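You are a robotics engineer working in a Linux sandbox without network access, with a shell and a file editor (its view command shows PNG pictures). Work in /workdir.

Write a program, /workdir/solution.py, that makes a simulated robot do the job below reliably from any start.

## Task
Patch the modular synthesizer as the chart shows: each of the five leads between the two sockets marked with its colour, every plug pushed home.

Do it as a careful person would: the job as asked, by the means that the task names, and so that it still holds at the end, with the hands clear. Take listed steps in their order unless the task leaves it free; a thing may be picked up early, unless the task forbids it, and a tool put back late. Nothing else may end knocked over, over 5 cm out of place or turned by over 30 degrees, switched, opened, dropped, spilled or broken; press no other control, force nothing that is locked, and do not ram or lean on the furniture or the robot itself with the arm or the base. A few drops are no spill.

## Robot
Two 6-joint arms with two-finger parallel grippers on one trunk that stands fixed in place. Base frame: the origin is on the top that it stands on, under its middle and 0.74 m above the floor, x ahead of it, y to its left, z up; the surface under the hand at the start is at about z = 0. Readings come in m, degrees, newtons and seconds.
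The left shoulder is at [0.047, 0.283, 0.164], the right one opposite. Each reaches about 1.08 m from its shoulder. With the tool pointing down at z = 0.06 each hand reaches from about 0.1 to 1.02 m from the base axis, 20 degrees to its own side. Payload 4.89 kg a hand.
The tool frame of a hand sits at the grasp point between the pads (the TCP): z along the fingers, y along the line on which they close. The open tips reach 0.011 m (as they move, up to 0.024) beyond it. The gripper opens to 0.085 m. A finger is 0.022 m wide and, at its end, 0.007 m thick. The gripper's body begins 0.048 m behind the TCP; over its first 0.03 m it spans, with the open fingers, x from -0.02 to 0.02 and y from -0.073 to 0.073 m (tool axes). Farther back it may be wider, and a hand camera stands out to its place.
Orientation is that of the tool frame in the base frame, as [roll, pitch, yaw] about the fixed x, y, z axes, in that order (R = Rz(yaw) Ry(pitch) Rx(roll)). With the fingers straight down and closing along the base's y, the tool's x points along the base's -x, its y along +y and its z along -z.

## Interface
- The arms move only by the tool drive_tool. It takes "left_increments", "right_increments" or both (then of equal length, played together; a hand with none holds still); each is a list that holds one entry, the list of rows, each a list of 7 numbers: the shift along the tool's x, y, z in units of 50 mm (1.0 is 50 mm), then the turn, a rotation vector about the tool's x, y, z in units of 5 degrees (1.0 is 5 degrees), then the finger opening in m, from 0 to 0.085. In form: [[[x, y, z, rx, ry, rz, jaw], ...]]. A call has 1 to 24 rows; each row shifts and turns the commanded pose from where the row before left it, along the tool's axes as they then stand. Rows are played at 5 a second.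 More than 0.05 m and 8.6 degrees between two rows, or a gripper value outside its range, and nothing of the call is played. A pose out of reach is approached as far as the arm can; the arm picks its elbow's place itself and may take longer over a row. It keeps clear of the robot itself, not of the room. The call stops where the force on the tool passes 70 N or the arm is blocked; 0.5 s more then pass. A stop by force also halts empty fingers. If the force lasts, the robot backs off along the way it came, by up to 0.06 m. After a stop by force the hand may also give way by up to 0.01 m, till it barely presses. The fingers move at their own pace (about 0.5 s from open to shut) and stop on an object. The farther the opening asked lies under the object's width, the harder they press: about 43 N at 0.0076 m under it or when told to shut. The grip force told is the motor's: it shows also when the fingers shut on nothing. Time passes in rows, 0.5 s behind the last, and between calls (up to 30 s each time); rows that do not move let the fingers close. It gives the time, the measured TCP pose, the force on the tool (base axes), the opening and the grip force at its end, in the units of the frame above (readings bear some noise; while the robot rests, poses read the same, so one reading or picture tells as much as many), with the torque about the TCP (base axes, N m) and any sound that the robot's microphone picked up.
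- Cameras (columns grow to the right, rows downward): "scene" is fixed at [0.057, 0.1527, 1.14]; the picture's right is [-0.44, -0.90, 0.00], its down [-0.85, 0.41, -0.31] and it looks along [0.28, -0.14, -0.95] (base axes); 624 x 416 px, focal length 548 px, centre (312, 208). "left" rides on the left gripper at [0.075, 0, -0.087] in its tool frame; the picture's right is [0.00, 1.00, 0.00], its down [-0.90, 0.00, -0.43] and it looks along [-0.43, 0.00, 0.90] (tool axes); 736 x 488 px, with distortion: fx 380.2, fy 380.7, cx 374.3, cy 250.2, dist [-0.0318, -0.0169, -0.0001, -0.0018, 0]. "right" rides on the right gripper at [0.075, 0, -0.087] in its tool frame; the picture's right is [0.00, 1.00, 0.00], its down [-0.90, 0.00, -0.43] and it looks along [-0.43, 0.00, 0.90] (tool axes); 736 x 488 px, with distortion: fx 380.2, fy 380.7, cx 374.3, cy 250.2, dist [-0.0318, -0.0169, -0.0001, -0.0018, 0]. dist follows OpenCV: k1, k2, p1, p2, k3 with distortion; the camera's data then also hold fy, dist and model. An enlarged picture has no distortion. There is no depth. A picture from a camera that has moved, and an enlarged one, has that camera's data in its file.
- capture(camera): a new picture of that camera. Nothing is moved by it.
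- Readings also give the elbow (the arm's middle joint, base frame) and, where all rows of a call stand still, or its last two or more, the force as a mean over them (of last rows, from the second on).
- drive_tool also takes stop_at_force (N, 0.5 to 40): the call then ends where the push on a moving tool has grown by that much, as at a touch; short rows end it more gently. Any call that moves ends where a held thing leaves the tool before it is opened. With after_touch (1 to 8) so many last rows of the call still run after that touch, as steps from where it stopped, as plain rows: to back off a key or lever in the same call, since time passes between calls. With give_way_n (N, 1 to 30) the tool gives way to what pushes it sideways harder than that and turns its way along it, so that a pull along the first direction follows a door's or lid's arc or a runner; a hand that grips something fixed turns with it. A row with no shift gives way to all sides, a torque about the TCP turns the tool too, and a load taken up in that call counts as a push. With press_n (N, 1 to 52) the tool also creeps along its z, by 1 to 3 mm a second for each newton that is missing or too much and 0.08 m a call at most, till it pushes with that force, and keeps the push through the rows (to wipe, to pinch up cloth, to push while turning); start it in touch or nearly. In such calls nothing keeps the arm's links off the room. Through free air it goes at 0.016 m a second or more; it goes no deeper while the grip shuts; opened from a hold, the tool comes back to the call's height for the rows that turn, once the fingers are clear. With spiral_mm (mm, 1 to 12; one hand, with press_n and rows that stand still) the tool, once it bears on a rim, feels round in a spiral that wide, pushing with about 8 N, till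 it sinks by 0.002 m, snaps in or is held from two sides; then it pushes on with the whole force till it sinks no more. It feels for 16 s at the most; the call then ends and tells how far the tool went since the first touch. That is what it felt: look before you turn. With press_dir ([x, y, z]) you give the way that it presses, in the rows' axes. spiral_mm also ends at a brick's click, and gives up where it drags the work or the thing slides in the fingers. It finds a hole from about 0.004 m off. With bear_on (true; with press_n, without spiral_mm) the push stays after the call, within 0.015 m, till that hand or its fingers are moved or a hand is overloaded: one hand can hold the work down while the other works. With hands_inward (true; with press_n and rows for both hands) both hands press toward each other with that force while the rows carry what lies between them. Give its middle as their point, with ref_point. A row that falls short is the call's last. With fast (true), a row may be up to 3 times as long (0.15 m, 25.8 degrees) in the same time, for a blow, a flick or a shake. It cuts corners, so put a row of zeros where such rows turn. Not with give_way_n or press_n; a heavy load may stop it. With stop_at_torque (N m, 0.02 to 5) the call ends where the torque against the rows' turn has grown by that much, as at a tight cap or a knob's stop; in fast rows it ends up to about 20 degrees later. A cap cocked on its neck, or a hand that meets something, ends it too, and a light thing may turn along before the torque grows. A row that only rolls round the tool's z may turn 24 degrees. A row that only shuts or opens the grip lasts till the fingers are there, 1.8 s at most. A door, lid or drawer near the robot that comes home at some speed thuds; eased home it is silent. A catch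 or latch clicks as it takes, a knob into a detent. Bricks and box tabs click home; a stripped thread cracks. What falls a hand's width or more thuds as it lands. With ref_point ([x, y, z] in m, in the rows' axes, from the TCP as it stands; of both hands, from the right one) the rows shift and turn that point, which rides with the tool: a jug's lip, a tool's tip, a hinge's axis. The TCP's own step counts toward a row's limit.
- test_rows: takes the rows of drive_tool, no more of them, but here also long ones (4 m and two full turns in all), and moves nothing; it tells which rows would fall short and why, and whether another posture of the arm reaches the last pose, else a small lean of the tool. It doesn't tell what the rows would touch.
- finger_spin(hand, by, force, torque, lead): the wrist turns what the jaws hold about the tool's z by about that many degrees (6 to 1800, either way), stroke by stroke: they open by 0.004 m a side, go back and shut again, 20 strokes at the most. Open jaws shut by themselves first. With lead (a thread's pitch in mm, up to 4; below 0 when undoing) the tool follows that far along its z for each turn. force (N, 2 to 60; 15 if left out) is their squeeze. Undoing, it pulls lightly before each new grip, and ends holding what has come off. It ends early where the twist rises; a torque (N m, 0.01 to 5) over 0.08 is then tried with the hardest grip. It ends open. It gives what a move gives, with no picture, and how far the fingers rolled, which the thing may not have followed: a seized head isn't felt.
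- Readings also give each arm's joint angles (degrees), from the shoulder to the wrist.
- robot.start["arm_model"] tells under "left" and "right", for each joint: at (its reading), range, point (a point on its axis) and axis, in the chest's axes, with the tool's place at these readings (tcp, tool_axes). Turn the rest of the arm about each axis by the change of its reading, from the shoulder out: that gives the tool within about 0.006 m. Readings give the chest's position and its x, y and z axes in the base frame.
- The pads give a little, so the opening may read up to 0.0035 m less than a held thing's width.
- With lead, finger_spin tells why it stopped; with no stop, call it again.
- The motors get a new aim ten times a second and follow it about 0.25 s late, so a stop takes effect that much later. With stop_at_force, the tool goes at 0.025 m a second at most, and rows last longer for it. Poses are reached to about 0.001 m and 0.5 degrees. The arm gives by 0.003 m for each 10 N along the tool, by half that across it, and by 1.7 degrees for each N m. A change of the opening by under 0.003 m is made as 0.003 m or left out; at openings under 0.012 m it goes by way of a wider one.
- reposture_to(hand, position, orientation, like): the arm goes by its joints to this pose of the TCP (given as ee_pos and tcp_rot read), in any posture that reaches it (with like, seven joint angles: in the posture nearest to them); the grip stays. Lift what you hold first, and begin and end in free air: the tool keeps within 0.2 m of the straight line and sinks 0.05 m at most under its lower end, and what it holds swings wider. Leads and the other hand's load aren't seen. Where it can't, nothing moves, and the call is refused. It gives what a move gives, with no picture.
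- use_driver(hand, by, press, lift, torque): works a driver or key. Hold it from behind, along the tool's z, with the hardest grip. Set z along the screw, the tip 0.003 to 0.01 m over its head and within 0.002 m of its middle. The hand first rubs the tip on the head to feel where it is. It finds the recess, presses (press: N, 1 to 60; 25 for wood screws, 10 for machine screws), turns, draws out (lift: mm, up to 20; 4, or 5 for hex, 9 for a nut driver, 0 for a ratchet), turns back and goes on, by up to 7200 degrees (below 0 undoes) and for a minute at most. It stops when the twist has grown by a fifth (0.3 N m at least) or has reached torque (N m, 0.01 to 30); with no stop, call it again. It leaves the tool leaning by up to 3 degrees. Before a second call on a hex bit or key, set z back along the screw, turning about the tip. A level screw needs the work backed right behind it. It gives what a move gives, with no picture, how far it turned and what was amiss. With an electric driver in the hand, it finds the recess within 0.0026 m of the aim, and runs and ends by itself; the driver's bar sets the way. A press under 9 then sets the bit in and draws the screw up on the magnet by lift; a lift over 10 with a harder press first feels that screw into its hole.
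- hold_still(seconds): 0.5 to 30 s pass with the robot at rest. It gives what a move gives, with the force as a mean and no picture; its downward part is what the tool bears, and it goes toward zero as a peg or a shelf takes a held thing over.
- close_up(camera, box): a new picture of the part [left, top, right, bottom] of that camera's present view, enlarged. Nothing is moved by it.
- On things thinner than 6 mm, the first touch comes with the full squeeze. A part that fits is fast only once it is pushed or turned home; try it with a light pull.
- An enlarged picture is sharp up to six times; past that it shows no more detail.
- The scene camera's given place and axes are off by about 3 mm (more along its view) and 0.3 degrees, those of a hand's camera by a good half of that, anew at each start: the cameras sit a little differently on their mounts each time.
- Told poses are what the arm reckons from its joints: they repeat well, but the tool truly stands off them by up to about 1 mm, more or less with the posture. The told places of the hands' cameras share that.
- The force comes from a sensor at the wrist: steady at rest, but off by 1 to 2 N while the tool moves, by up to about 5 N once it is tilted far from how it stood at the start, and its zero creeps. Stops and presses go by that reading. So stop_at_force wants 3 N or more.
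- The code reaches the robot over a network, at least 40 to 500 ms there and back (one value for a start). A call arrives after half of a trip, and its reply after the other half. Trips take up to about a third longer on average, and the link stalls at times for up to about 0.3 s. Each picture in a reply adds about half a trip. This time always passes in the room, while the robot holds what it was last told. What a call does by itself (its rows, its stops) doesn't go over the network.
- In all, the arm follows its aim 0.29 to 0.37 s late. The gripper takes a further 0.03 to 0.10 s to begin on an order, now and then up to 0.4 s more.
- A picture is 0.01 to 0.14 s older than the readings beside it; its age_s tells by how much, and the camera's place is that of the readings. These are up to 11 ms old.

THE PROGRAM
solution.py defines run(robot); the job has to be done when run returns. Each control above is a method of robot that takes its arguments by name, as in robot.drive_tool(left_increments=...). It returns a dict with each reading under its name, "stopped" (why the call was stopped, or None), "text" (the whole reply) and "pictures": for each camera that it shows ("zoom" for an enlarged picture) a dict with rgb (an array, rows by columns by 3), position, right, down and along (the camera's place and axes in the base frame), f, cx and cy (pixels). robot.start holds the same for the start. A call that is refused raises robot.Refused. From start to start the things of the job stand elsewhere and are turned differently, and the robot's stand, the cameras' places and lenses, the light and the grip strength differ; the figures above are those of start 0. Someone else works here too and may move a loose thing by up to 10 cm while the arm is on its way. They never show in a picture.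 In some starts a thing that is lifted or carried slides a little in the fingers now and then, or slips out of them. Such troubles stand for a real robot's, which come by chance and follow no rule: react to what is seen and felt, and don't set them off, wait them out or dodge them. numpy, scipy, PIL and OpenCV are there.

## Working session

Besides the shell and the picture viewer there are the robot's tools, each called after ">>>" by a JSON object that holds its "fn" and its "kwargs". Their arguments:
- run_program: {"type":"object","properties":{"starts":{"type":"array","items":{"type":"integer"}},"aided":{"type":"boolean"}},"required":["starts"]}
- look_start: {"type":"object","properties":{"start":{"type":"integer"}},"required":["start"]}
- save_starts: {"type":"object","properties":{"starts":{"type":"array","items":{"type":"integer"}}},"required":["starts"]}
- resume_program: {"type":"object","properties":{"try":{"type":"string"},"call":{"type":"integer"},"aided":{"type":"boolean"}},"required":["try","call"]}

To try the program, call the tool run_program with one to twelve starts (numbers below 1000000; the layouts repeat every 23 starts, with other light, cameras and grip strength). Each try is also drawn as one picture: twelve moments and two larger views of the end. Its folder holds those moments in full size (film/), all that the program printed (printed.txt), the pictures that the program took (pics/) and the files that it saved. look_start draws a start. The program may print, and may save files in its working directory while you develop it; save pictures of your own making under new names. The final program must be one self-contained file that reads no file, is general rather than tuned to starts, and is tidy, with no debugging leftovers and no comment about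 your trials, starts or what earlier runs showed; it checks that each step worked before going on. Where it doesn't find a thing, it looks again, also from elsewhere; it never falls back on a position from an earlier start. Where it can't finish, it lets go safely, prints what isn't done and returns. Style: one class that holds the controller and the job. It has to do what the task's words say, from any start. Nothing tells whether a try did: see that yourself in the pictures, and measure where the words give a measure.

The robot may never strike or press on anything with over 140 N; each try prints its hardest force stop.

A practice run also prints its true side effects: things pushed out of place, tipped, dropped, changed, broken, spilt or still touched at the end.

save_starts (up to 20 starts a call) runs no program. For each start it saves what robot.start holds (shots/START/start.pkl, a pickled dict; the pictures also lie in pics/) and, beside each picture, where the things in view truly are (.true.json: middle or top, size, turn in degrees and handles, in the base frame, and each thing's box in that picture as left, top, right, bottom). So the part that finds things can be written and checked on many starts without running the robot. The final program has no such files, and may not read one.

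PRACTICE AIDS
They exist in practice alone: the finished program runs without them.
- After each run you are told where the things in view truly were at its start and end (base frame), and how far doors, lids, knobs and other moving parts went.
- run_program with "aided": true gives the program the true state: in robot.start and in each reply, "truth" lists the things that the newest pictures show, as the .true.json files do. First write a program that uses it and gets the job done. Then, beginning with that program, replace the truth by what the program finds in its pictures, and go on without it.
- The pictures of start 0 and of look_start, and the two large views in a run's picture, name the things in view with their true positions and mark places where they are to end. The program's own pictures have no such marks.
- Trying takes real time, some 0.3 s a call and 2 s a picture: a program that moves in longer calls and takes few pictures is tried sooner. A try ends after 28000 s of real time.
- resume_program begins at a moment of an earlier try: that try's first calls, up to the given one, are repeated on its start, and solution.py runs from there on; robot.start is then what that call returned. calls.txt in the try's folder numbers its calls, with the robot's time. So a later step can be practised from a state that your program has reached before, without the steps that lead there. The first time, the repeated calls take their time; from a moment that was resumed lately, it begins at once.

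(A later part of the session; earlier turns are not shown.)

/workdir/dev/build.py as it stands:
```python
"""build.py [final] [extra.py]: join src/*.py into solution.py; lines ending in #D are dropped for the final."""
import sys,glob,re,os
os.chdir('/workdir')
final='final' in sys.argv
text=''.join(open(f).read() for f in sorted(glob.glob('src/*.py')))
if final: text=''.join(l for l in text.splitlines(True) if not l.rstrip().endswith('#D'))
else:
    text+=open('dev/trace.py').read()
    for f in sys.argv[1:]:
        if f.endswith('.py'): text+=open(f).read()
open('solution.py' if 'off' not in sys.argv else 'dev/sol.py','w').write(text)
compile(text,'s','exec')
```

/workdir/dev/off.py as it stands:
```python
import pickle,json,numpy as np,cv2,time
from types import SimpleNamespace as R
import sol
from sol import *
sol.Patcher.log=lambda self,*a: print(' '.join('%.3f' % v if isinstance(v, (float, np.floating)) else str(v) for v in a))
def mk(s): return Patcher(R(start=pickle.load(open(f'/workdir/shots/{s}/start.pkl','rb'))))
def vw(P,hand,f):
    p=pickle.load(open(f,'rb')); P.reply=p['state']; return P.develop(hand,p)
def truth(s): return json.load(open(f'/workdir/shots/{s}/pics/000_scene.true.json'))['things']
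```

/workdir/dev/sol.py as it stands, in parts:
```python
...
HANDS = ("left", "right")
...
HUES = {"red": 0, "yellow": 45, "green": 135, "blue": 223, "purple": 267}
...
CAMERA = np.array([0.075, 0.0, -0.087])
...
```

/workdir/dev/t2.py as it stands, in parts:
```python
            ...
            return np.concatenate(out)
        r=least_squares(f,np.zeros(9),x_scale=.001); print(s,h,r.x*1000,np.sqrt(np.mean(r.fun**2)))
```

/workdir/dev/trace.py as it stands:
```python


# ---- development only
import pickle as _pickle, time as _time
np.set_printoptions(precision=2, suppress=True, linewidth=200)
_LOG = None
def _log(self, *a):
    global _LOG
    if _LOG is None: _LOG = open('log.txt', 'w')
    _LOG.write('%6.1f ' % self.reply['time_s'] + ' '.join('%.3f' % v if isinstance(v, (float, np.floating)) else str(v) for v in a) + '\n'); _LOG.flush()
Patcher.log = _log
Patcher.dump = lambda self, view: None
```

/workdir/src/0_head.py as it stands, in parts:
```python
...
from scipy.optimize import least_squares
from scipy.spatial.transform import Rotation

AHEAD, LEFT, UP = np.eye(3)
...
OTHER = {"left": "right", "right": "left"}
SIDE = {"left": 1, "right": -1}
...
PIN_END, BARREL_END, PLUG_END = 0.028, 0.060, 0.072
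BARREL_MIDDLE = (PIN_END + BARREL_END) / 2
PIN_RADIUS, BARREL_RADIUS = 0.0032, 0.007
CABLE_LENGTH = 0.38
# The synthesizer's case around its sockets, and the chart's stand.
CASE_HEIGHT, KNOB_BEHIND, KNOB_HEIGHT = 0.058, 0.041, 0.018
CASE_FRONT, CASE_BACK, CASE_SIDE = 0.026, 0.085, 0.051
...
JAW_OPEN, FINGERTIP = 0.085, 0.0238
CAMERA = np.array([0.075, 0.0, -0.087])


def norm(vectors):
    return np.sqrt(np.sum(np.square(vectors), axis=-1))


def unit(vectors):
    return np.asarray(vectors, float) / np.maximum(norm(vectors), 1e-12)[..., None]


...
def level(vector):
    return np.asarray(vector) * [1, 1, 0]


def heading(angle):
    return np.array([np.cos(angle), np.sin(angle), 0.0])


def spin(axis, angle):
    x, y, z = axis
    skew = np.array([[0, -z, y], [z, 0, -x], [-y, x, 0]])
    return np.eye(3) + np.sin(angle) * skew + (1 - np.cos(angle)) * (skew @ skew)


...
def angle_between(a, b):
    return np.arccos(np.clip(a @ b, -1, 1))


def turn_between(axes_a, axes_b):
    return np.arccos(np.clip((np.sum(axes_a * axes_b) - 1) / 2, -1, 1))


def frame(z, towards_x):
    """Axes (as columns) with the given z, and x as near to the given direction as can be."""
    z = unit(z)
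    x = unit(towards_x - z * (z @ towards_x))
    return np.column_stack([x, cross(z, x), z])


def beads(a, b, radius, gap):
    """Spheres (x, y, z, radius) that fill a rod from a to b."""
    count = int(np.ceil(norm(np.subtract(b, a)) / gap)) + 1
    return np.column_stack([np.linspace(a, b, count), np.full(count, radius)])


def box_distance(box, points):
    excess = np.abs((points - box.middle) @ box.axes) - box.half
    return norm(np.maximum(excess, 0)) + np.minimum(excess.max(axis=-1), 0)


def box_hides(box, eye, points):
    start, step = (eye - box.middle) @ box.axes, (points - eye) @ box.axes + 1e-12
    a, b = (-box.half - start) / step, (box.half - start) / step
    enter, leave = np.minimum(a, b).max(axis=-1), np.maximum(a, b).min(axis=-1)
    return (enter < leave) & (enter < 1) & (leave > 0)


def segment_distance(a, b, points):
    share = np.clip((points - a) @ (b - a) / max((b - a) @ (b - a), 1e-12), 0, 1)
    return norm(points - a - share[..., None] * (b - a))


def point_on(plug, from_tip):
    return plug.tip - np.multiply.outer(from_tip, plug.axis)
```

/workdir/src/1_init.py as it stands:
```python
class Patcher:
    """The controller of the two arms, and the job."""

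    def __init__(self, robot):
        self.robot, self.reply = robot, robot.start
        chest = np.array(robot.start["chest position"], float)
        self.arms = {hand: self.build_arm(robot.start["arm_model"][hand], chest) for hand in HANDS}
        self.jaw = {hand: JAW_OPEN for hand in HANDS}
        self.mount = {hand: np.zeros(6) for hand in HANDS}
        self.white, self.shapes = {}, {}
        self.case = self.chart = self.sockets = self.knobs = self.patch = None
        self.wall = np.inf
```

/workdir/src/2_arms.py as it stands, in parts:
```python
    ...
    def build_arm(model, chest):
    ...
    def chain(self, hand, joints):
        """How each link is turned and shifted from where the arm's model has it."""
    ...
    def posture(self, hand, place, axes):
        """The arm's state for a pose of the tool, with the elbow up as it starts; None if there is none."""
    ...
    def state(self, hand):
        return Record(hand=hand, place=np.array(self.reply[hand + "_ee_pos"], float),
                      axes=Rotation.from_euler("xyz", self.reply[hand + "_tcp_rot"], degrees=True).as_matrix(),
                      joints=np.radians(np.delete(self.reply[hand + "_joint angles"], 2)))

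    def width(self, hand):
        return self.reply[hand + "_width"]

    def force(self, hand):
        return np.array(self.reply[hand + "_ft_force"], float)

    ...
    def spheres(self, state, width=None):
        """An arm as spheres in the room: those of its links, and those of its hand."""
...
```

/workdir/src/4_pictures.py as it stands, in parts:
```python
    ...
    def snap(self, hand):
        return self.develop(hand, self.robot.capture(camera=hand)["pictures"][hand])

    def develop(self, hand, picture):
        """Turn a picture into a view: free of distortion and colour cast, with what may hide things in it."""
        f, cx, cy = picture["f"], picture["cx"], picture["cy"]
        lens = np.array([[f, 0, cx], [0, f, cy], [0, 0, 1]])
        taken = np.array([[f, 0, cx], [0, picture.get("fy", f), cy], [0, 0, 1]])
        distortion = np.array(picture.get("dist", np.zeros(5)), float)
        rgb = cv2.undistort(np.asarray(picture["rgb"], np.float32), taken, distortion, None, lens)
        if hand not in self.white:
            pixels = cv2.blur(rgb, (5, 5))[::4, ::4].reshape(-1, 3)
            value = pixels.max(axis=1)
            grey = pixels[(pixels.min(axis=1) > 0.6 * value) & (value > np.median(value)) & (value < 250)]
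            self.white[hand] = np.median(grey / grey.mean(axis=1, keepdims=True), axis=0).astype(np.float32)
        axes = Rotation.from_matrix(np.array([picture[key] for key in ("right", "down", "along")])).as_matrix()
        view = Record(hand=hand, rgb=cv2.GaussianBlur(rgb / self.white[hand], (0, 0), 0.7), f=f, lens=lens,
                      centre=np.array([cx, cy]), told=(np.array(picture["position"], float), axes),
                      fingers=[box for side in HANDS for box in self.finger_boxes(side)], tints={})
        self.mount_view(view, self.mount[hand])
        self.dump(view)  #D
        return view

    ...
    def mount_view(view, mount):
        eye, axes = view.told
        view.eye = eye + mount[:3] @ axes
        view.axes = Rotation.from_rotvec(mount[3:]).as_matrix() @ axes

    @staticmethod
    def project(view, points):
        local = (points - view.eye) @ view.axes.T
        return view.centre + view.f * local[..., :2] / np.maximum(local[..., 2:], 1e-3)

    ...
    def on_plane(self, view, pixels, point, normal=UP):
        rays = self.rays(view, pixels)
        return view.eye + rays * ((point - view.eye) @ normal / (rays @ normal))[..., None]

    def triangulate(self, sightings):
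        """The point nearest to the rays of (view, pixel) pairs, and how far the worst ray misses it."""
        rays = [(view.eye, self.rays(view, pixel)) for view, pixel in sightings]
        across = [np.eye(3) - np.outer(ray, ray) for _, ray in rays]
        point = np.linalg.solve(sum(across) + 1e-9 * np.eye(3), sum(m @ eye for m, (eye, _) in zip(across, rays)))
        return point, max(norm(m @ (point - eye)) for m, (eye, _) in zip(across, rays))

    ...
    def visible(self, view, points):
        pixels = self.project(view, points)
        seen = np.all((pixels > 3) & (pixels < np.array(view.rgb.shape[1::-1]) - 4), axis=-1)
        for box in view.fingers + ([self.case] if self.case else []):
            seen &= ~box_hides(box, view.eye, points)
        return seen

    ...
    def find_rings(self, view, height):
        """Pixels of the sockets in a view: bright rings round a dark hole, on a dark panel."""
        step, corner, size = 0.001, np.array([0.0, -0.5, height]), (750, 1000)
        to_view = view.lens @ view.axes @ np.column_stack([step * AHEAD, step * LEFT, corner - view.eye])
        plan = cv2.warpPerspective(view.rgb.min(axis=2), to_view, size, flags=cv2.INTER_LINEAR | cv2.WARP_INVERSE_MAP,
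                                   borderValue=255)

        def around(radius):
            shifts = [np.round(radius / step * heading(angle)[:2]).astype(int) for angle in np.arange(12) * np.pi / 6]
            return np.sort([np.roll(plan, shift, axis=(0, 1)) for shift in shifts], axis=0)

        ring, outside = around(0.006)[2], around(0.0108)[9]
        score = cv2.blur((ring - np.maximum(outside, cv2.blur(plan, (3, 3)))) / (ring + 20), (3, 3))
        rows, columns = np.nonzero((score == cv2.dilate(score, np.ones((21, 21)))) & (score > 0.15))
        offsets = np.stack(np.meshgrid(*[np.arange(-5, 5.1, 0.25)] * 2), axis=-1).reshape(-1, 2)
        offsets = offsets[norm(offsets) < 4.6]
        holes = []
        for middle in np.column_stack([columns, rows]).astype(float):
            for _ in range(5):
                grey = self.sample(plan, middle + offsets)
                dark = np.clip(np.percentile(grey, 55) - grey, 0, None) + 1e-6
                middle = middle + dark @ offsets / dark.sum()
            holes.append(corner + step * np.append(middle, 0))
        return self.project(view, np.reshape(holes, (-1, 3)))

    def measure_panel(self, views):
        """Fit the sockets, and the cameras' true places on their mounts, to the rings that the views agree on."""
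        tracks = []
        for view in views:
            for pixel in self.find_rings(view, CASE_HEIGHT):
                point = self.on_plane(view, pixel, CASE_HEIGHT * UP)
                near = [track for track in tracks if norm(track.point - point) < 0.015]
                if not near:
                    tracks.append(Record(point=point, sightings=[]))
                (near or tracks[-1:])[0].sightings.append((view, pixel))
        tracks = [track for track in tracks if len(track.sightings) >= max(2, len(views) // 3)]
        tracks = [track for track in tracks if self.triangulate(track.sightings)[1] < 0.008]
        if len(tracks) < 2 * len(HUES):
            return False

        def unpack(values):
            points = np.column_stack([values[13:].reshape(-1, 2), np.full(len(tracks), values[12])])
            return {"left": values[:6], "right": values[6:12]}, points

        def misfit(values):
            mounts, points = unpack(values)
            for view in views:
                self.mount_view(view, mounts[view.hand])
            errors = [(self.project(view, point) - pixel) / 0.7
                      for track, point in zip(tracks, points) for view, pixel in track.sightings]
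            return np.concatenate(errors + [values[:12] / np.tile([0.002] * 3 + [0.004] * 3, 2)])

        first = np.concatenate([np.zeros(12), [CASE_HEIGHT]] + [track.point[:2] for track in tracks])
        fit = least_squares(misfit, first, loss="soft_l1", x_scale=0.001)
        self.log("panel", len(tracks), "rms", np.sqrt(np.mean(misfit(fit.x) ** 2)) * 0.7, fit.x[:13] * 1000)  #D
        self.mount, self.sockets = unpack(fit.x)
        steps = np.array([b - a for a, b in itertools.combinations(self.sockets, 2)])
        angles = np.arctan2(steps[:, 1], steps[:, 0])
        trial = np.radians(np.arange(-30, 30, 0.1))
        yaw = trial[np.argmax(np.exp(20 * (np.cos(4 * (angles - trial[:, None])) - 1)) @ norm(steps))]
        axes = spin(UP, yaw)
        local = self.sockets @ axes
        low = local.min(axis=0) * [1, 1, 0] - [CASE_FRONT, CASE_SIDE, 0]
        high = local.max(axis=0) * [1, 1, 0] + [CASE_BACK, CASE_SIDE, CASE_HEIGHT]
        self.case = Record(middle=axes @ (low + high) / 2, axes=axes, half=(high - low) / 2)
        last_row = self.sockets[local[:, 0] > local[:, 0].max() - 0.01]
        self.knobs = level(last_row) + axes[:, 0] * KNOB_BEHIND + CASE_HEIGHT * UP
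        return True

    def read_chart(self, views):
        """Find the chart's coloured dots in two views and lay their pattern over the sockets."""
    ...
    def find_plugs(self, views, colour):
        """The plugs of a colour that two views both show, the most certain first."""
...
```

```bash
cd /workdir/src; python3 - <<'E'
import re
def sub(f,a,b,n=1):
    s=open(f).read(); assert s.count(a)>=1,(f,a); open(f,'w').write(s.replace(a,b))
f='4_pictures.py'
sub(f,'''        view = Record(hand=hand, rgb=cv2.GaussianBlur(rgb / self.white[hand], (0, 0), 0.7), f=f, lens=lens,
                      centre=np.array([cx, cy]), told=(np.array(picture["position"], float), axes),
''','''        state = self.state(hand)
        eye = state.place - self.mount[hand][6:] + state.axes @ CAMERA
        view = Record(hand=hand, rgb=cv2.GaussianBlur(rgb / self.white[hand], (0, 0), 0.7), f=f, lens=lens,
                      centre=np.array([cx, cy]), told=(eye, axes),
''')
sub(f,'''        eye, axes = view.told
        view.eye = eye + mount[:3] @ axes
        view.axes = Rotation.from_rotvec(mount[3:]).as_matrix() @ axes
''','''        """Correct a view's pose by its camera's shift and turn on the mount, and by its arm's offset."""
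        eye, axes = view.told
        view.eye = eye + mount[:3] @ axes + mount[6:]
        view.axes = Rotation.from_rotvec(mount[3:6]).as_matrix() @ axes
''')
sub(f,'''        tracks = [track for track in tracks if len(track.sightings) >= max(2, len(views) // 3)]
        tracks = [track for track in tracks if self.triangulate(track.sightings)[1] < 0.008]
''','''        tracks = [track for track in tracks
                  if len(track.sightings) >= max(2, 0.6 * sum(self.visible(view, track.point) for view in views))
                  and self.triangulate(track.sightings)[1] < 0.008]
        tracks = [track for track in tracks if not any(
            norm(track.point - other.point) < 0.035 and len(other.sightings) > len(track.sightings) for other in tracks)]
''')
sub(f,'''values[13:].reshape(-1, 2), np.full(len(tracks), values[12])])
            return {"left": values[:6], "right": values[6:12]}, points''','''values[19:].reshape(-1, 2), np.full(len(tracks), values[18])])
            return {"left": values[:9], "right": values[9:18]}, points''')
sub(f,'''            errors = [(self.project(view, point) - pixel) / 0.7
''','''            errors = [(self.project(view, point) - pixel) / 0.5
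''')
sub(f,"[values[:12] / np.tile([0.002] * 3 + [0.004] * 3, 2)]","[values[:18] / np.tile(np.repeat([0.0015, 0.003, 0.0005], 3), 2)]")
sub(f,"np.zeros(12), [CASE","np.zeros(18), [CASE")
sub(f,"* 0.7, fit.x[:13]","* 0.5, fit.x[:19]")
sub(f,"ring, outside = around(0.006)[2], around(0.0108)[9]","ring, outside = around(0.0065)[2], around(0.0108)[9]")
sub('1_init.py','np.zeros(6)','np.zeros(9)')
sub('2_arms.py','''place=np.array(self.reply[hand + "_ee_pos"], float),''','''place=self.reply[hand + "_ee_pos"] + self.mount[hand][6:],''')
E
cd ../dev; python3 build.py off; cat > t1.py <<'E'
from off import *
for s in [1,3,5,8,9,11]:
    P=mk(s); t=time.time()
    V={(h,n):vw(P,h,f'../runs/007_start{s}/{h}_{n}.pkl') for h in HANDS for n in('v1','v2','v3','v4','chart','s1')}
    print('==',s,[len(P.find_rings(v,.058)) for v in V.values()])
    ok=P.measure_panel([v for k,v in V.items() if k[1][0]=='v'])
    for v in V.values(): P.mount_view(v,P.mount[v.hand])
    t=time.time()
    ok=P.read_chart([V['left','chart'],V['right','v1']])
    T=truth(s)
    if ok: print(P.patch,P.chart.axes[:,2],P.wall,(P.chart.middle+.1*P.chart.axes[:,2])*1000,[(x['centre'],x['yaw']) for x in T if 'chart' in x['name']],time.time()-t)
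    for h in HANDS:
      for c in HUES:
        t=time.time()
        for pl in P.find_plugs([V[h,'s1'],V[h,'v4']],c):
            m=point_on(pl,.036); tt=min([x for x in T if x['name']==c+' patch plug'] or T,key=lambda x:norm(m-x['centre']))
            print('   ->',h,c,((m-tt['centre'])*1000).round(1),round(np.degrees(np.arctan2(pl.axis[1],pl.axis[0]))),tt.get('yaw'),round(time.time()-t,2))
E
python3 t1.py
```

```text
== 1 [13, 11, 8, 13, 0, 7, 13, 8, 11, 13, 0, 7]
panel 13 rms 0.183 [ 1.35 -1.26  0.5   2.13 -0.61 -0.63 -0.57  0.15 -0.28  2.4   0.52 -2.67  2.18  0.03  1.21  0.57 -0.15  0.28 60.66]
dots 6
  cand yellow [407.37 283.13   6.18] [-0.53 -0.85 -0.  ] 1.000 0.450 0.800 [26, 7]
   -> left yellow [ 0.1  2.4 -0.8] -122 -46.0 0.11
  cand green [505.97 275.54   7.63] [ 0.36 -0.92  0.17] 0.817 0.417 0.333 [25, 0]
  cand green [554.73 131.31  19.57] [ 0.52 -0.08 -0.85] 0.474 0.467 0.435 [9, 6]
  cand purple [543.22 125.87   5.81] [ 0.49  0.27 -0.83] 0.710 0.760 0.211 [3, 11]
  cand purple [544.89 128.06   2.19] [ 0.49  0.22 -0.84] 0.704 0.705 0.652 [14, 12]
  cand blue [ 187.78 -241.84    5.41] [-0.23  0.97  0.02] 1.046 0.446 1.000 [26, 11]
  cand blue [ 234.12 -229.92    5.38] [-0.22  0.97  0.06] 1.028 0.461 0.692 [26, 8]
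  cand blue [ 234.28 -229.91    5.86] [-0.22  0.97  0.09] 1.034 0.468 0.643 [26, 8]
   -> right blue [-1.  -2.  -1.4] 103 4.0 0.31
   -> right blue [-0.7 -2.1 -1.1] 103 -148.0 0.31
== 3 [13, 11, 8, 13, 0, 8, 13, 8, 11, 13, 0, 7]
panel 13 rms 0.197 [-1.8  -0.42 -1.96 -0.91 -5.   -3.99 -0.05  0.31 -0.31  1.42 -1.26 -2.55  2.21  1.39 -1.51  0.05 -0.31  0.31 60.91]
dots 6
  cand yellow [355.82 284.83   7.44] [-0.08 -0.99  0.1 ] 1.021 0.471 0.400 [26, 3]
  cand yellow [404.06 280.92   3.49] [-0.13 -0.94  0.31] 1.083 0.533 0.857 [26, 11]
   -> left yellow [ 0.   3.4 -1. ] -98 168.0 0.19
  cand green [452.74 241.08  11.05] [-0.15 -0.91  0.39] 1.300 0.681 0.850 [25, 16]
  cand green [501.72 235.66   5.31] [-0.11 -0.99  0.11] 0.775 0.375 1.000 [26, 0]
   -> left green [-1.5  4.8  7.2] -100 125.0 0.2
  cand purple [ 412.16 -288.59    6.46] [-0.32  0.94  0.1 ] 1.029 0.512 0.083 [26, 0]
  cand purple [ 458.24 -275.98    9.58] [-0.35  0.81  0.48] 1.074 0.810 0.579 [22, 10]
   -> right purple [ 0.4 -4.5  6.4] 114 0.0 0.23
== 5 [13, 11, 8, 13, 0, 8, 13, 8, 11, 13, 0, 8]
panel 13 rms 0.166 [-0.01 -1.49  0.84  1.52 -1.63 -0.85  0.48 -0.08  0.04  1.3  -0.94 -0.85  0.59 -0.5   5.39 -0.48  0.08 -0.04 59.89]
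dots 6
  cand red [182.21 244.68  17.34] [ 0.15  0.56 -0.81] 0.475 0.808 0.714 [19, 4]
  cand yellow [309.79 289.52  -5.2 ] [-0.51 -0.71 -0.49] 0.854 0.305 0.154 [26, 1]
  cand yellow [352.55 265.82   6.33] [-0.52 -0.85 -0.01] 1.188 0.638 0.963 [25, 17]
   -> left yellow [ 0.4  2.  -0.8] -121 136.0 0.2
  cand green [451.32 274.61   3.57] [-0.23 -0.89  0.4 ] 1.146 0.546 0.588 [24, 9]
  cand green [500.9  264.68  -2.98] [-0.25 -0.84  0.48] 0.775 0.375 0.500 [25, 2]
   -> left green [-0.5  3.5 -0.2] -105 39.0 0.2
== 8 [13, 11, 8, 13, 0, 7, 13, 8, 11, 13, 0, 7]
panel 13 rms 0.233 [ 0.73  0.88 -4.5  -0.11  1.3  -2.09 -0.11 -0.18  0.02 -0.78 -0.33  3.49  3.59 -1.67 -2.47  0.11  0.18 -0.02 60.56]
dots 6
  cand red [231.49 228.99   7.11] [ 0.22 -0.96  0.15] 1.200 0.408 0.263 [26, 4]
  cand red [278.91 238.56  10.45] [ 0.23 -0.89  0.4 ] 1.258 0.715 0.957 [26, 21]
   -> left red [-0.2  4.5  6.7] -75 178.0 0.19
  cand green [490.75 282.32   4.56] [-0.45 -0.87  0.21] 1.063 0.512 0.769 [26, 9]
  cand green [547.58 126.52   2.26] [ 0.46 -0.05 -0.88] 0.724 0.501 0.391 [8, 14]
   -> left green [ 1.1  3.4 -0.8] -118 105.0 0.2
  cand blue [548.51 123.46  29.  ] [-0.48  0.37  0.8 ] 0.346 0.503 0.083 [6, 0]
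  cand purple [531.17 124.19   0.45] [ 0.48 -0.28 -0.83] 0.714 0.739 0.125 [12, 1]
== 9 [13, 11, 8, 13, 0, 7, 13, 8, 11, 13, 0, 7]
panel 13 rms 0.266 [ 0.25  0.74  0.11  1.88 -4.87  0.6   0.34 -0.17  1.47  0.8   0.28  0.37  5.33 -0.22  1.36 -0.34  0.17 -1.47 60.81]
dots 4
  cand red [291.84 288.03   8.33] [-0.5  -0.86  0.09] 0.917 0.367 0.125 [26, 0]
  cand green [484.44 273.2    3.4 ] [-0.25 -0.75  0.61] 1.108 0.733 0.938 [26, 14]
   -> left green [0.4 5.2 1.3] -108 124.0 0.12
  cand blue [ 211.45 -241.54    5.75] [-0.07  0.99  0.08] 1.400 0.600 1.000 [26, 26]
   -> right blue [ 0.9 -2.6 -0.6] 94 -156.0 0.11
== 11 [13, 8, 10, 13, 0, 10, 13, 10, 8, 13, 0, 5]
panel 13 rms 0.319 [ 0.57  1.15 -1.73  2.51 -2.98  3.94  0.44  0.07  0.74  0.49 -0.46  1.69  1.85 -3.1   1.46 -0.44 -0.07 -0.74 61.3 ]
dots 9
  cand blue [ 267.75 -274.58    0.31] [0.33 0.86 0.39] 1.317 0.667 0.667 [26, 13]
  cand blue [ 314.68 -286.9     7.13] [0.3  0.95 0.02] 1.042 0.492 0.455 [26, 4]
   -> right blue [ 0.4 -4.7 -3.6] 69 -26.0 0.21
  cand purple [ 391.33 -261.63    9.04] [ 0.44  0.9  -0.03] 1.275 0.700 0.682 [26, 14]
  cand purple [ 434.6  -282.56    7.73] [0.45 0.89 0.03] 1.063 0.512 0.667 [26, 7]
   -> right purple [-0.1 -2.5  1.8] 64 -51.0 0.2
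   -> right purple [ 0.2 -2.4  1. ] 64 -44.0 0.2
```

```bash
cd /workdir/src
cat > 1_init.py <<'E'
class Patcher:
    """The controller of the two arms, and the job.

    A step that doesn't work out raises RuntimeError; the job then takes stock and tries again.
    """

    def __init__(self, robot):
        self.robot, self.reply = robot, robot.start
        chest = np.array(robot.start["chest position"], float)
        self.arms = {hand: self.build_arm(robot.start["arm_model"][hand], chest) for hand in HANDS}
        self.jaw = {hand: JAW_OPEN for hand in HANDS}
        self.held = {hand: None for hand in HANDS}
        self.mount = {hand: np.zeros(9) for hand in HANDS}
        self.white, self.shapes = {}, {}
        self.case = self.chart = self.sockets = self.patch = None
        self.wall = np.inf
        self.bumps = np.zeros((0, 4))
        self.filled = {}
        self.loose = {colour: [] for colour in HUES}
        self.random = np.random.default_rng(0)

E
cat > 3_motion.py <<'E'
    # ------------------------------------------------------------------ clearance

    def room_gap(self, spheres, roomy=False, skip=None):
        """The least gap between spheres and the room; if roomy, the space of the cables over the panel counts too."""
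        points = spheres[:, :3]
        boxes = [box for box in (POLE, self.case, self.chart) if box]
        if roomy and self.filled:
            boxes.append(Record(middle=self.case.middle, axes=self.case.axes, half=self.case.half + [0, 0, 0.075]))
        gaps = [points[:, 2], self.wall - points[:, 0]] + [box_distance(box, points) for box in boxes]
        standing = [beads(self.sockets[index], self.sockets[index] + 0.045 * UP, 0.009, 0.009)
                    for index in self.filled if index != skip]
        return min((np.min(gaps, axis=0) - spheres[:, 3]).min(), self.gap(spheres, np.vstack([self.bumps] + standing)))

    @staticmethod
    def gap(a, b):
        return (cdist(a[:, :3], b[:, :3]) - a[:, 3:] - b[:, 3]).min() if len(a) and len(b) else np.inf

    def clearance(self, states, others=None, widths=None, roomy=False, skip=None):
        """The least gap of the arms in these states to the room, to themselves and to the other arm."""
        everyone = {hand: self.state(hand) for hand in HANDS if hand not in states} | (others or {}) | states
        bodies = {hand: self.spheres(state, (widths or {}).get(hand)) for hand, state in everyone.items()}
        least = self.gap(*(np.vstack([*links, palm]) for links, palm in bodies.values()))
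        for hand, state in states.items():
            links, palm = bodies[hand]
            if roomy and self.held[hand]:
                plug = self.plug_in(state)
                palm = np.vstack([palm, beads(plug.tip, point_on(plug, PLUG_END), BARREL_RADIUS, 0.02)])
            least = min(least, self.room_gap(np.vstack([*links[2:], palm]), roomy, skip),
                        self.gap(palm, np.vstack(links[:2])), self.gap(palm[palm[:, 3] < 0.04], links[2]),
                        self.gap(np.vstack(links[3:]), np.vstack(links[:2])), self.gap(links[1], POLE_BEADS))
        return least

    def plug_in(self, state):
        """Where the plug that a hand holds is, with the hand in this state."""
        hold = self.held[state.hand]
        return Record(tip=state.place + state.axes @ hold.tip, axis=state.axes @ hold.axis)

    def span(self, states):
        """How far apart the ends of the lead in hand are, where both are fast."""
        holders = [hand for hand in HANDS if self.held[hand]]
        ends = [point_on(self.plug_in(states.get(hand) or self.state(hand)), PLUG_END) for hand in holders]
        ends += [self.sockets[index] + (PLUG_END - PIN_END) * UP for index, colour in self.filled.items()
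                 if holders and colour == self.held[holders[0]].colour]
        return norm(ends[0] - ends[1]) if len(ends) == 2 else 0.0

    # ------------------------------------------------------------------ motion

    def turning(self, start, goal):
        """The tool's axes on the way between two states, by the share of the way; big turns follow the joints."""
        if np.abs(goal.joints - start.joints).max() < 1.0:
            vector = Rotation.from_matrix(start.axes.T @ goal.axes).as_rotvec()
            return lambda share: start.axes @ spin(unit(vector), share * norm(vector))
        tool = self.arms[start.hand].tool
        return lambda share: self.chain(start.hand, start.joints + share * (goal.joints - start.joints))[-1][0] @ tool

    def leg(self, starts, goals, step=0.04):
        """The states, row by row, of a straight move that eases in and out; None if an arm can't follow it."""
        turnings = {hand: self.turning(starts[hand], goal) for hand, goal in goals.items()}
        rows = 0.0
        for hand, goal in goals.items():
            samples = [turnings[hand](share) for share in np.linspace(0, 1, 7)]
            turn = 6 * max(turn_between(a, b) for a, b in zip(samples, samples[1:]))
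            rows = max(rows, norm(goal.place - starts[hand].place) / step, turn / np.radians(7.5))
        count = int(np.ceil(rows)) + 2
        speeds = np.minimum(1, np.minimum(np.arange(count) + 0.5, count - np.arange(count) - 0.5) / 2)
        way, last = [], starts
        for share in np.cumsum(speeds)[:-1] / speeds.sum():
            way.append({hand: self.posture(hand, starts[hand].place + share * (goal.place - starts[hand].place),
                                           turnings[hand](share)) for hand, goal in goals.items()})
            if not all(way[-1].values()):
                return None
        for states in way + [goals]:
            if any(np.abs(states[hand].joints - last[hand].joints).max() > 0.6 for hand in goals):
                return None
            last = states
        return way + [goals]

    def route(self, goals, widths=None, detours=25):
        """Legs that lead to the goals clear of everything and without straining the lead; None if none is found."""
        starts = {hand: self.state(hand) for hand in goals}
        others = {hand: self.state(hand) for hand in HANDS if hand not in goals}
        widths = {hand: max(self.width(hand), (widths or {}).get(hand, 0)) for hand in goals}
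        margin = min(MARGIN, *(self.clearance(ends, others, widths, roomy=True) - 0.002 for ends in (starts, goals)))
        slack = max(SPAN, self.span(starts), self.span(goals)) + 0.005

        def raised(states, by):
            return {hand: self.posture(hand, state.place + by * UP, state.axes) for hand, state in states.items()}

        def aside(scatter):
            share = self.random.uniform(0.2, 0.8)
            return {hand: self.posture(hand, starts[hand].place + share * (goal.place - starts[hand].place)
                                       + self.random.normal(0, scatter, 3) + scatter * UP,
                                       self.turning(starts[hand], goal)(self.random.uniform()))
                    for hand, goal in goals.items()}

        plans = [[], [raised(goals, 0.08)], [raised(starts, 0.08)], [raised(starts, 0.1), raised(goals, 0.1)]]
        for stops in itertools.chain(plans, ([aside(0.05 + 0.1 * i / detours)] for i in range(detours))):
            if not all(all(stop.values()) for stop in stops):
                continue
            legs = []
            for a, b in zip([starts] + stops, stops + [goals]):
                way = self.leg(a, b)
                if not way or any(self.span(states) > slack or self.clearance(states, others, widths, True) < margin
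                                  for states in way):
                    break
                legs.append(way)
            else:
                return legs
        return None

    def drive(self, rows, **options):
        """Play rows for one hand or both; tells why the call stopped, if it did."""
        self.reply = self.robot.drive_tool(**{hand + "_increments": [[[float(value) for value in row] for row in part]]
                                              for hand, part in rows.items()}, **options)
        self.log("STOP", self.reply["stopped"]) if self.reply["stopped"] else None  #D
        return self.reply["stopped"]

    def follow(self, way, **options):
        rows = {}
        for hand in way[0]:
            states = [self.state(hand)] + [states[hand] for states in way]
            rows[hand] = [[*a.axes.T @ (b.place - a.place) / 0.05,
                           *Rotation.from_matrix(a.axes.T @ b.axes).as_rotvec(degrees=True) / 5, self.jaw[hand]]
                          for a, b in zip(states, states[1:])]
        for first in range(0, len(way), 24):
            stopped = self.drive({hand: part[first:first + 24] for hand, part in rows.items()}, **options)
            if stopped:
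                raise RuntimeError(f"a move was stopped: {stopped}")
        for hand, goal in way[-1].items():
            self.log("  at", hand, self.state(hand).place * 1000, "err", (self.state(hand).place - goal.place) * 1000, np.degrees(turn_between(self.state(hand).axes, goal.axes)), "F", self.force(hand), "w", self.width(hand), "j", np.degrees(self.state(hand).joints).round())  #D
            if norm(self.state(hand).place - goal.place) > 0.015:
                raise RuntimeError(f"the {hand} arm fell short of its aim")

    def travel(self, options, widths=None):
        """Go to the first option that has a route; each has its goals for one hand or both. Gives that option."""
        for option in itertools.islice(options, 12):
            legs = self.route(option.goals, widths)
            if legs:
                self.jaw.update(widths or {})
                for way in legs:
                    self.follow(way)
                return option
        raise RuntimeError("no free way was found")

    def glide(self, goal, step=0.025, **options):
        """A short straight move whose way has been checked before."""
        way = goal and self.leg({goal.hand: self.state(goal.hand)}, {goal.hand: goal}, step)
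        if not way:
            raise RuntimeError("a straight move is out of reach")
        self.follow(way, **options)

    def shifted(self, state, shift):
        return self.posture(state.hand, state.place + shift, state.axes)

    def nudge(self, hand, shift, step=0.004, **options):
        """Shift the commanded pose, whatever the arm has given way by; tells whether the call stopped."""
        count = int(np.ceil(norm(shift) / step)) or 1
        return self.drive({hand: [[*self.state(hand).axes.T @ shift / 0.05 / count, 0, 0, 0, self.jaw[hand]]] * count},
                          **options)

    def set_jaw(self, hand, width):
        self.jaw[hand] = width
        self.nudge(hand, np.zeros(3))
        self.log("  jaw", hand, width, self.width(hand), self.reply[hand + "_finger_force"], self.force(hand))  #D

    def reachable(self, hand, poses, width=None, margin=MARGIN):
        """Options for travel out of (cost, place, axes): those that are free, the cheapest and nearest first."""
        now = self.state(hand)
        states = [(cost, self.posture(hand, place, axes)) for cost, place, axes in poses]
        states = [(cost + 0.15 * np.abs(state.joints - now.joints).max(), state) for cost, state in states if state]
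        for _, state in sorted(states, key=lambda entry: entry[0]):
            if self.span({hand: state}) <= SPAN and self.clearance({hand: state}, None, {hand: width}, True) >= margin:
                yield Record(goals={hand: state})

    def park(self, hand):
        side = SIDE[hand] * LEFT
        spot = 0.36 * AHEAD + 0.54 * side + 0.36 * UP
        if norm(self.state(hand).place - spot) > 0.02:
            poses = [(norm(shift) * 5 + 0.2 * abs(yaw), spot + shift, frame(-UP, spin(UP, yaw) @ -side))
                     for shift in (0 * UP, 0.1 * UP, -0.1 * side) for yaw in np.radians([0, -45, 45, -90, 90])]
            self.travel(self.reachable(hand, poses, JAW_OPEN), {hand: JAW_OPEN})

E
cat > 5_looking.py <<'E'
    # ------------------------------------------------------------------ looking

    def snap_from(self, hand, place, axes):
        """A view from this pose, or from the nearest one that is free."""
        shifts = [np.array(shift) for shift in itertools.product((0, -0.03, -0.06), (0, -0.03, 0.03), (0, 0.04))]
        poses = [(10 * norm(shift), place + shift, axes) for shift in shifts]
        self.travel(self.reachable(hand, poses, JAW_OPEN), {hand: JAW_OPEN})
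        return self.snap(hand)

    def in_sight(self, state, target):
        eye = state.place + state.axes @ CAMERA
        links, palm = self.spheres(self.state(OTHER[state.hand]))
        body = np.vstack([*links, palm, *self.spheres(state)[0][:3]])
        return (np.all(segment_distance(eye, target, body[:, :3]) > body[:, 3] + 0.005)
                and not any(box_hides(box, eye, target) for box in (self.case, self.chart, POLE) if box))

    def stereo(self, hand, target, facing, distance):
        """Two views of a place from side by side, if possible with the camera on the facing side of the hand."""
        poses = []
        for yaw, lean, farther in itertools.product(np.radians(np.arange(0, 360, 20)), (0, 0.3, -0.3, 0.55), (0, 0.07)):
            side = heading(yaw)
            axes = frame(-UP * np.cos(lean) - side * np.sin(lean), side)
            poses.append((0.3 * angle_between(side, unit(level(facing))) + abs(lean) + 5 * farther,
                          target - axes[:, 2] * (distance + farther) - axes[:, 1] * 0.2 * distance, axes))

        def options():
            for option in self.reachable(hand, poses, JAW_OPEN):
                first = option.goals[hand]
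                option.second = self.shifted(first, first.axes[:, 1] * 0.4 * distance)
                if (option.second and np.abs(option.second.joints - first.joints).max() < 0.8
                        and self.clearance({hand: option.second}, None, {hand: JAW_OPEN}, True) >= MARGIN
                        and self.in_sight(first, target) and self.in_sight(option.second, target)):
                    yield option

        second = self.travel(options(), {hand: JAW_OPEN}).second
        views = [self.snap(hand)]
        self.glide(second, step=0.04)
        return views + [self.snap(hand)]

    def free_plugs(self, views, colour):
        """The plugs of a colour in the views that are neither in a socket nor in a hand."""
        taken = [self.sockets[index] + 0.016 * UP for index, name in self.filled.items() if name == colour]
        taken += [point_on(self.plug_in(self.state(hand)), BARREL_MIDDLE) for hand in HANDS if self.held[hand]]
        plugs = [plug for plug in self.find_plugs(views, colour)
                 if all(norm(point_on(plug, BARREL_MIDDLE) - point) > 0.02 for point in taken)]
        for plug in plugs:
            plug.views = views
        return plugs[:2]

    def note_plugs(self, views):
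        for colour in HUES:
            if self.missing(colour):
                plugs = self.free_plugs(views, colour)
                unseen = [old for old in self.loose[colour]
                          if not all(self.visible(view, point_on(old, BARREL_MIDDLE)) for view in views)]
                self.loose[colour] = (plugs + unseen)[:2]

    def survey(self):
        """Measure the panel with both cameras, read the chart and note where the leads lie."""
        down = frame(-UP, -AHEAD)
        panel_views, chart_views = [], []
        self.park("right")
        for hand in HANDS:
            side = SIDE[hand] * LEFT
            for spot in ((0.33, 0), (0.3, 0.2), (0.3, -0.2), (0.42, 0), (0.22, 0)):
                view = self.snap_from(hand, np.array([*spot, 0.33]), down)
                rings = self.on_plane(view, self.find_rings(view, CASE_HEIGHT), CASE_HEIGHT * UP)
                if len(rings) >= 2 * len(HUES):
                    break
            else:
                raise RuntimeError("the synthesizer's sockets were not found")
            middle = np.median(rings, axis=0)
            panel_views += [view, self.snap_from(hand, middle + 0.03 * side + 0.2 * UP, frame(-UP, side)),
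                            self.snap_from(hand, middle + 0.04 * AHEAD + 0.15 * UP, frame(-UP - 0.45 * AHEAD, -AHEAD)),
                            self.snap_from(hand, middle - 0.03 * side + 0.2 * UP, frame(-UP, -side))]
            chart_views.append(self.snap_from(hand, middle * LEFT + 0.06 * side + [0.43, 0, 0.35],
                                              frame(0.7 * AHEAD - UP, -AHEAD)))
            if hand == "left":
                self.park(hand)
        if not self.measure_panel(panel_views):
            raise RuntimeError("the synthesizer's sockets could not be measured")
        for view in chart_views:
            self.mount_view(view, self.mount[view.hand])
        others = itertools.product((0.33, 0.42), (0, 0.1, -0.1), (0.5, 0.9))
        while not self.read_chart(chart_views):
            x, y, lean = next(others, (None, None, None))
            if x is None:
                raise RuntimeError("the chart could not be read")
            chart_views = [self.snap_from("right", np.array([x, y + shift, 0.36]), frame(lean * AHEAD - UP, -AHEAD))
                           for shift in (-0.05, 0.05)]
        self.log("patch", self.patch, "wall", self.wall, self.sockets.T * 1000)  #D
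        for hand in ("right", "left"):
            side = SIDE[hand] * LEFT
            self.note_plugs(self.stereo(hand, level(self.case.middle) + 0.28 * side, side, 0.33))
            self.park(hand)
        self.log("loose", {c: [(p.tip * 1000).round() for p in ps] for c, ps in self.loose.items()})  #D

    def missing(self, colour):
        return [index for index in self.patch[colour] if index not in self.filled]

E
cat > 9_run.py <<'E'

def run(robot):
    Patcher(robot).run()
E
python3 - <<'E'
def sub(f,a,b,n=1):
    s=open(f).read(); assert s.count(a)>=1,(f,a); open(f,'w').write(s.replace(a,b))
sub('0_head.py','''from scipy.spatial.transform''','''from scipy.spatial.distance import cdist
from scipy.spatial.transform''')
sub('0_head.py','''CAMERA = np.array([0.075, 0.0, -0.087])
''','''CAMERA = np.array([0.075, 0.0, -0.087])

# The robot's own post, the gap that moves keep, and how far apart a lead's ends may be drawn.
POLE = Record(middle=0.6 * UP, axes=np.eye(3), half=np.array([0.035, 0.035, 0.6]))
POLE_BEADS = np.array([[0, 0, z, 0.035] for z in np.arange(0, 1, 0.04)])
MARGIN = 0.012
SPAN = 0.78 * CABLE_LENGTH
''')
sub('4_pictures.py','''        self.knobs = level(last_row) + axes[:, 0] * KNOB_BEHIND + CASE_HEIGHT * UP
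''','''        knobs = last_row + axes[:, 0] * KNOB_BEHIND + 0.004 * UP
        brackets = [level(self.case.middle) + sign * axes[:, 1] * (self.case.half[1] + 0.007) - 0.006 * UP
                    for sign in (1, -1)]
        self.bumps = np.array([[*point, 0.015] for point in (*knobs, *brackets)])
''')
sub('0_head.py','CASE_HEIGHT, KNOB_BEHIND, KNOB_HEIGHT = 0.058, 0.041, 0.018','CASE_HEIGHT, KNOB_BEHIND = 0.058, 0.041')
E
cat >> ../dev/trace.py <<'E'
_N = [0]
def _dump(self, view):
    if getattr(self, 'offline', False) or not hasattr(self.robot, 'capture'): return
    _N[0] += 1
    name = 'v%03d_%s' % (_N[0], view.hand[0])
    img = np.clip(view.rgb, 0, 255).astype(np.uint8)
    cv2.imwrite(name + '.jpg', img[..., ::-1], [cv2.IMWRITE_JPEG_QUALITY, 95, cv2.IMWRITE_JPEG_SAMPLING_FACTOR, cv2.IMWRITE_JPEG_SAMPLING_FACTOR_444])
    keep = {k: v for k, v in vars(self).items() if k not in ('robot', 'shapes', 'loose', 'reply', 'arms', 'random')}
    keep['reply'] = {k: v for k, v in self.reply.items() if k not in ('pictures', 'arm_model')}
    keep['loose'] = {c: [Record(tip=p.tip, axis=p.axis) for p in ps] for c, ps in self.loose.items()}
    _pickle.dump((Record(**{k: v for k, v in vars(view).items() if k not in ('rgb', 'tints')}), keep), open(name + '.pkl', 'wb'))
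    view.name = name
    self.log('snap', name)
Patcher.dump = _dump
E
cat > ../dev/e6.py <<'E'
def run(robot):
    p=Patcher(robot); t=_time.time()
    try: p.survey()
    except RuntimeError as e: print(e)
    print(_time.time()-t)
E
cd ..; python3 dev/build.py dev/e6.py
```

```text
(no output)
```

>>> {"fn": "run_program", "kwargs": {"starts": [1,5,11]}}

```text
start 1: the program ran to its end; ended at 79 s after 35 calls; force stops 0; side effects: none; picture: runs/008_start1/film.png
truly, at the start (base frame, m): yellow patch lead middle [0.446, 0.399, 0.006]; yellow patch plug middle [0.364, 0.302, 0.007], turned -25.0 degrees; yellow patch plug middle [0.403, 0.274, 0.007], turned -46.0 degrees; blue patch lead middle [0.241, -0.35, 0.003]; blue patch plug middle [0.187, -0.232, 0.007], turned 4.0 degrees; blue patch plug middle [0.233, -0.22, 0.007], turned -148.0 degrees; green patch lead middle [0.479, 0.393, 0.005]; green patch plug middle [0.512, 0.267, 0.007], turned -157.0 degrees; green patch plug middle [0.563, 0.292, 0.007], turned -152.0 degrees; purple patch lead middle [0.449, -0.444, 0.003]; purple patch plug middle [0.359, -0.35, 0.007], turned 11.0 degrees; purple patch plug middle [0.399, -0.324, 0.007], turned 16.0 degrees; patch chart middle [0.624, -0.019, 0.133], turned -92.0 degrees
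truly, at the end (base frame, m): red patch lead middle [0.089, 0.234, 0.003]; red patch plug middle [0.131, 0.112, 0.007], turned 63.0 degrees; red patch plug middle [0.173, 0.135, 0.007], turned -162.0 degrees; yellow patch lead middle [0.446, 0.399, 0.006]; yellow patch plug middle [0.364, 0.302, 0.007], turned -25.0 degrees; yellow patch plug middle [0.403, 0.274, 0.007], turned -46.0 degrees; blue patch lead middle [0.241, -0.35, 0.003]; blue patch plug middle [0.187, -0.232, 0.007], turned 4.0 degrees; blue patch plug middle [0.233, -0.22, 0.007], turned -148.0 degrees; green patch lead middle [0.479, 0.393, 0.005]; green patch plug middle [0.512, 0.267, 0.007], turned -157.0 degrees; green patch plug middle [0.563, 0.292, 0.007], turned -152.0 degrees; purple patch lead middle [0.449, -0.444, 0.003]; purple patch plug middle [0.359, -0.35, 0.007], turned 11.0 degrees; purple patch plug middle [0.399, -0.324, 0.007], turned 16.0 degrees
62.08776569366455

start 5: the program ran to its end; ended at 81 s after 39 calls; force stops 0; side effects: none; picture: runs/008_start5/film.png
truly, at the start (base frame, m): red patch lead middle [0.224, 0.353, 0.003]; red patch plug middle [0.133, 0.26, 0.007], turned -1.0 degrees; red patch plug middle [0.173, 0.234, 0.007], turned 134.0 degrees; yellow patch lead middle [0.396, 0.376, 0.003]; yellow patch plug middle [0.306, 0.281, 0.007], turned -14.0 degrees; yellow patch plug middle [0.348, 0.257, 0.007], turned 136.0 degrees; blue patch lead middle [0.21, -0.298, 0.003]; blue patch plug middle [0.117, -0.207, 0.007], turned 25.0 degrees; blue patch plug middle [0.157, -0.18, 0.007], turned -127.0 degrees; green patch lead middle [0.488, 0.386, 0.003]; green patch plug middle [0.45, 0.264, 0.007], turned 39.0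 degrees; green patch plug middle [0.497, 0.255, 0.007], turned 141.0 degrees; purple patch lead middle [0.396, -0.424, 0.003]; purple patch plug middle [0.336, -0.309, 0.007], turned -6.0 degrees; purple patch plug middle [0.382, -0.295, 0.007], turned 0.0 degrees; patch chart middle [0.543, -0.015, 0.133], turned -93.0 degrees
truly, at the end (base frame, m): red patch lead middle [0.224, 0.353, 0.003]; red patch plug middle [0.133, 0.26, 0.007], turned -1.0 degrees; red patch plug middle [0.173, 0.234, 0.007], turned 134.0 degrees; yellow patch lead middle [0.396, 0.376, 0.003]; yellow patch plug middle [0.306, 0.281, 0.007], turned -14.0 degrees; yellow patch plug middle [0.348, 0.257, 0.007], turned 136.0 degrees; blue patch lead middle [0.21, -0.298, 0.003]; green patch lead middle [0.488, 0.386, 0.003]; green patch plug middle [0.45, 0.264, 0.007], turned 39.0 degrees; green patch plug middle [0.497, 0.255, 0.007], turned 141.0 degrees; purple patch lead middle [0.396, -0.424, 0.003]; purple patch plug middle [0.336, -0.309, 0.007], turned -6.0 degrees; purple patch plug middle [0.382, -0.295, 0.007], turned 0.0 degrees
67.23663377761841

start 11: the program ran to its end; ended at 81 s after 35 calls; force stops 0; side effects: none; picture: runs/008_start11/film.png
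truly, at the start (base frame, m): red patch lead middle [0.264, 0.417, 0.003]; red patch plug middle [0.246, 0.288, 0.007], turned 36.0 degrees; yellow patch lead middle [0.342, 0.478, 0.003]; yellow patch plug middle [0.332, 0.349, 0.007], turned 26.0 degrees; yellow patch plug middle [0.379, 0.354, 0.007], turned 179.0 degrees; blue patch lead middle [0.259, -0.393, 0.003]; blue patch plug middle [0.27, -0.263, 0.007], turned -26.0 degrees; blue patch plug middle [0.316, -0.276, 0.007], turned -178.0 degrees; green patch lead middle [0.534, 0.468, 0.003]; green patch plug middle [0.447, 0.371, 0.007], turned 97.0 degrees; green patch plug middle [0.488, 0.346, 0.007], turned 115.0 degrees; purple patch lead middle [0.36, -0.377, 0.003]; purple patch plug middle [0.395, -0.252, 0.007], turned -51.0 degrees; purple patch plug middle [0.438, -0.273, 0.007], turned -44.0 degrees; patch chart middle [0.622, 0.041, 0.133], turned -90.0 degrees
truly, at the end (base frame, m): red patch lead middle [0.264, 0.417, 0.003]; red patch plug middle [0.246, 0.288, 0.007], turned 36.0 degrees; red patch plug middle [0.294, 0.29, 0.007], turned 171.0 degrees; yellow patch lead middle [0.342, 0.478, 0.003]; yellow patch plug middle [0.332, 0.349, 0.007], turned 26.0 degrees; yellow patch plug middle [0.379, 0.354, 0.007], turned 179.0 degrees; blue patch lead middle [0.259, -0.393, 0.003]; blue patch plug middle [0.27, -0.263, 0.007], turned -26.0 degrees; blue patch plug middle [0.316, -0.276, 0.007], turned -178.0 degrees; green patch lead middle [0.534, 0.468, 0.003]; green patch plug middle [0.447, 0.371, 0.007], turned 97.0 degrees; green patch plug middle [0.488, 0.346, 0.007], turned 115.0 degrees; purple patch lead middle [0.36, -0.377, 0.003]; purple patch plug middle [0.395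, -0.252, 0.007], turned -51.0 degrees; purple patch plug middle [0.438, -0.273, 0.007], turned -44.0 degrees
63.89497637748718
```

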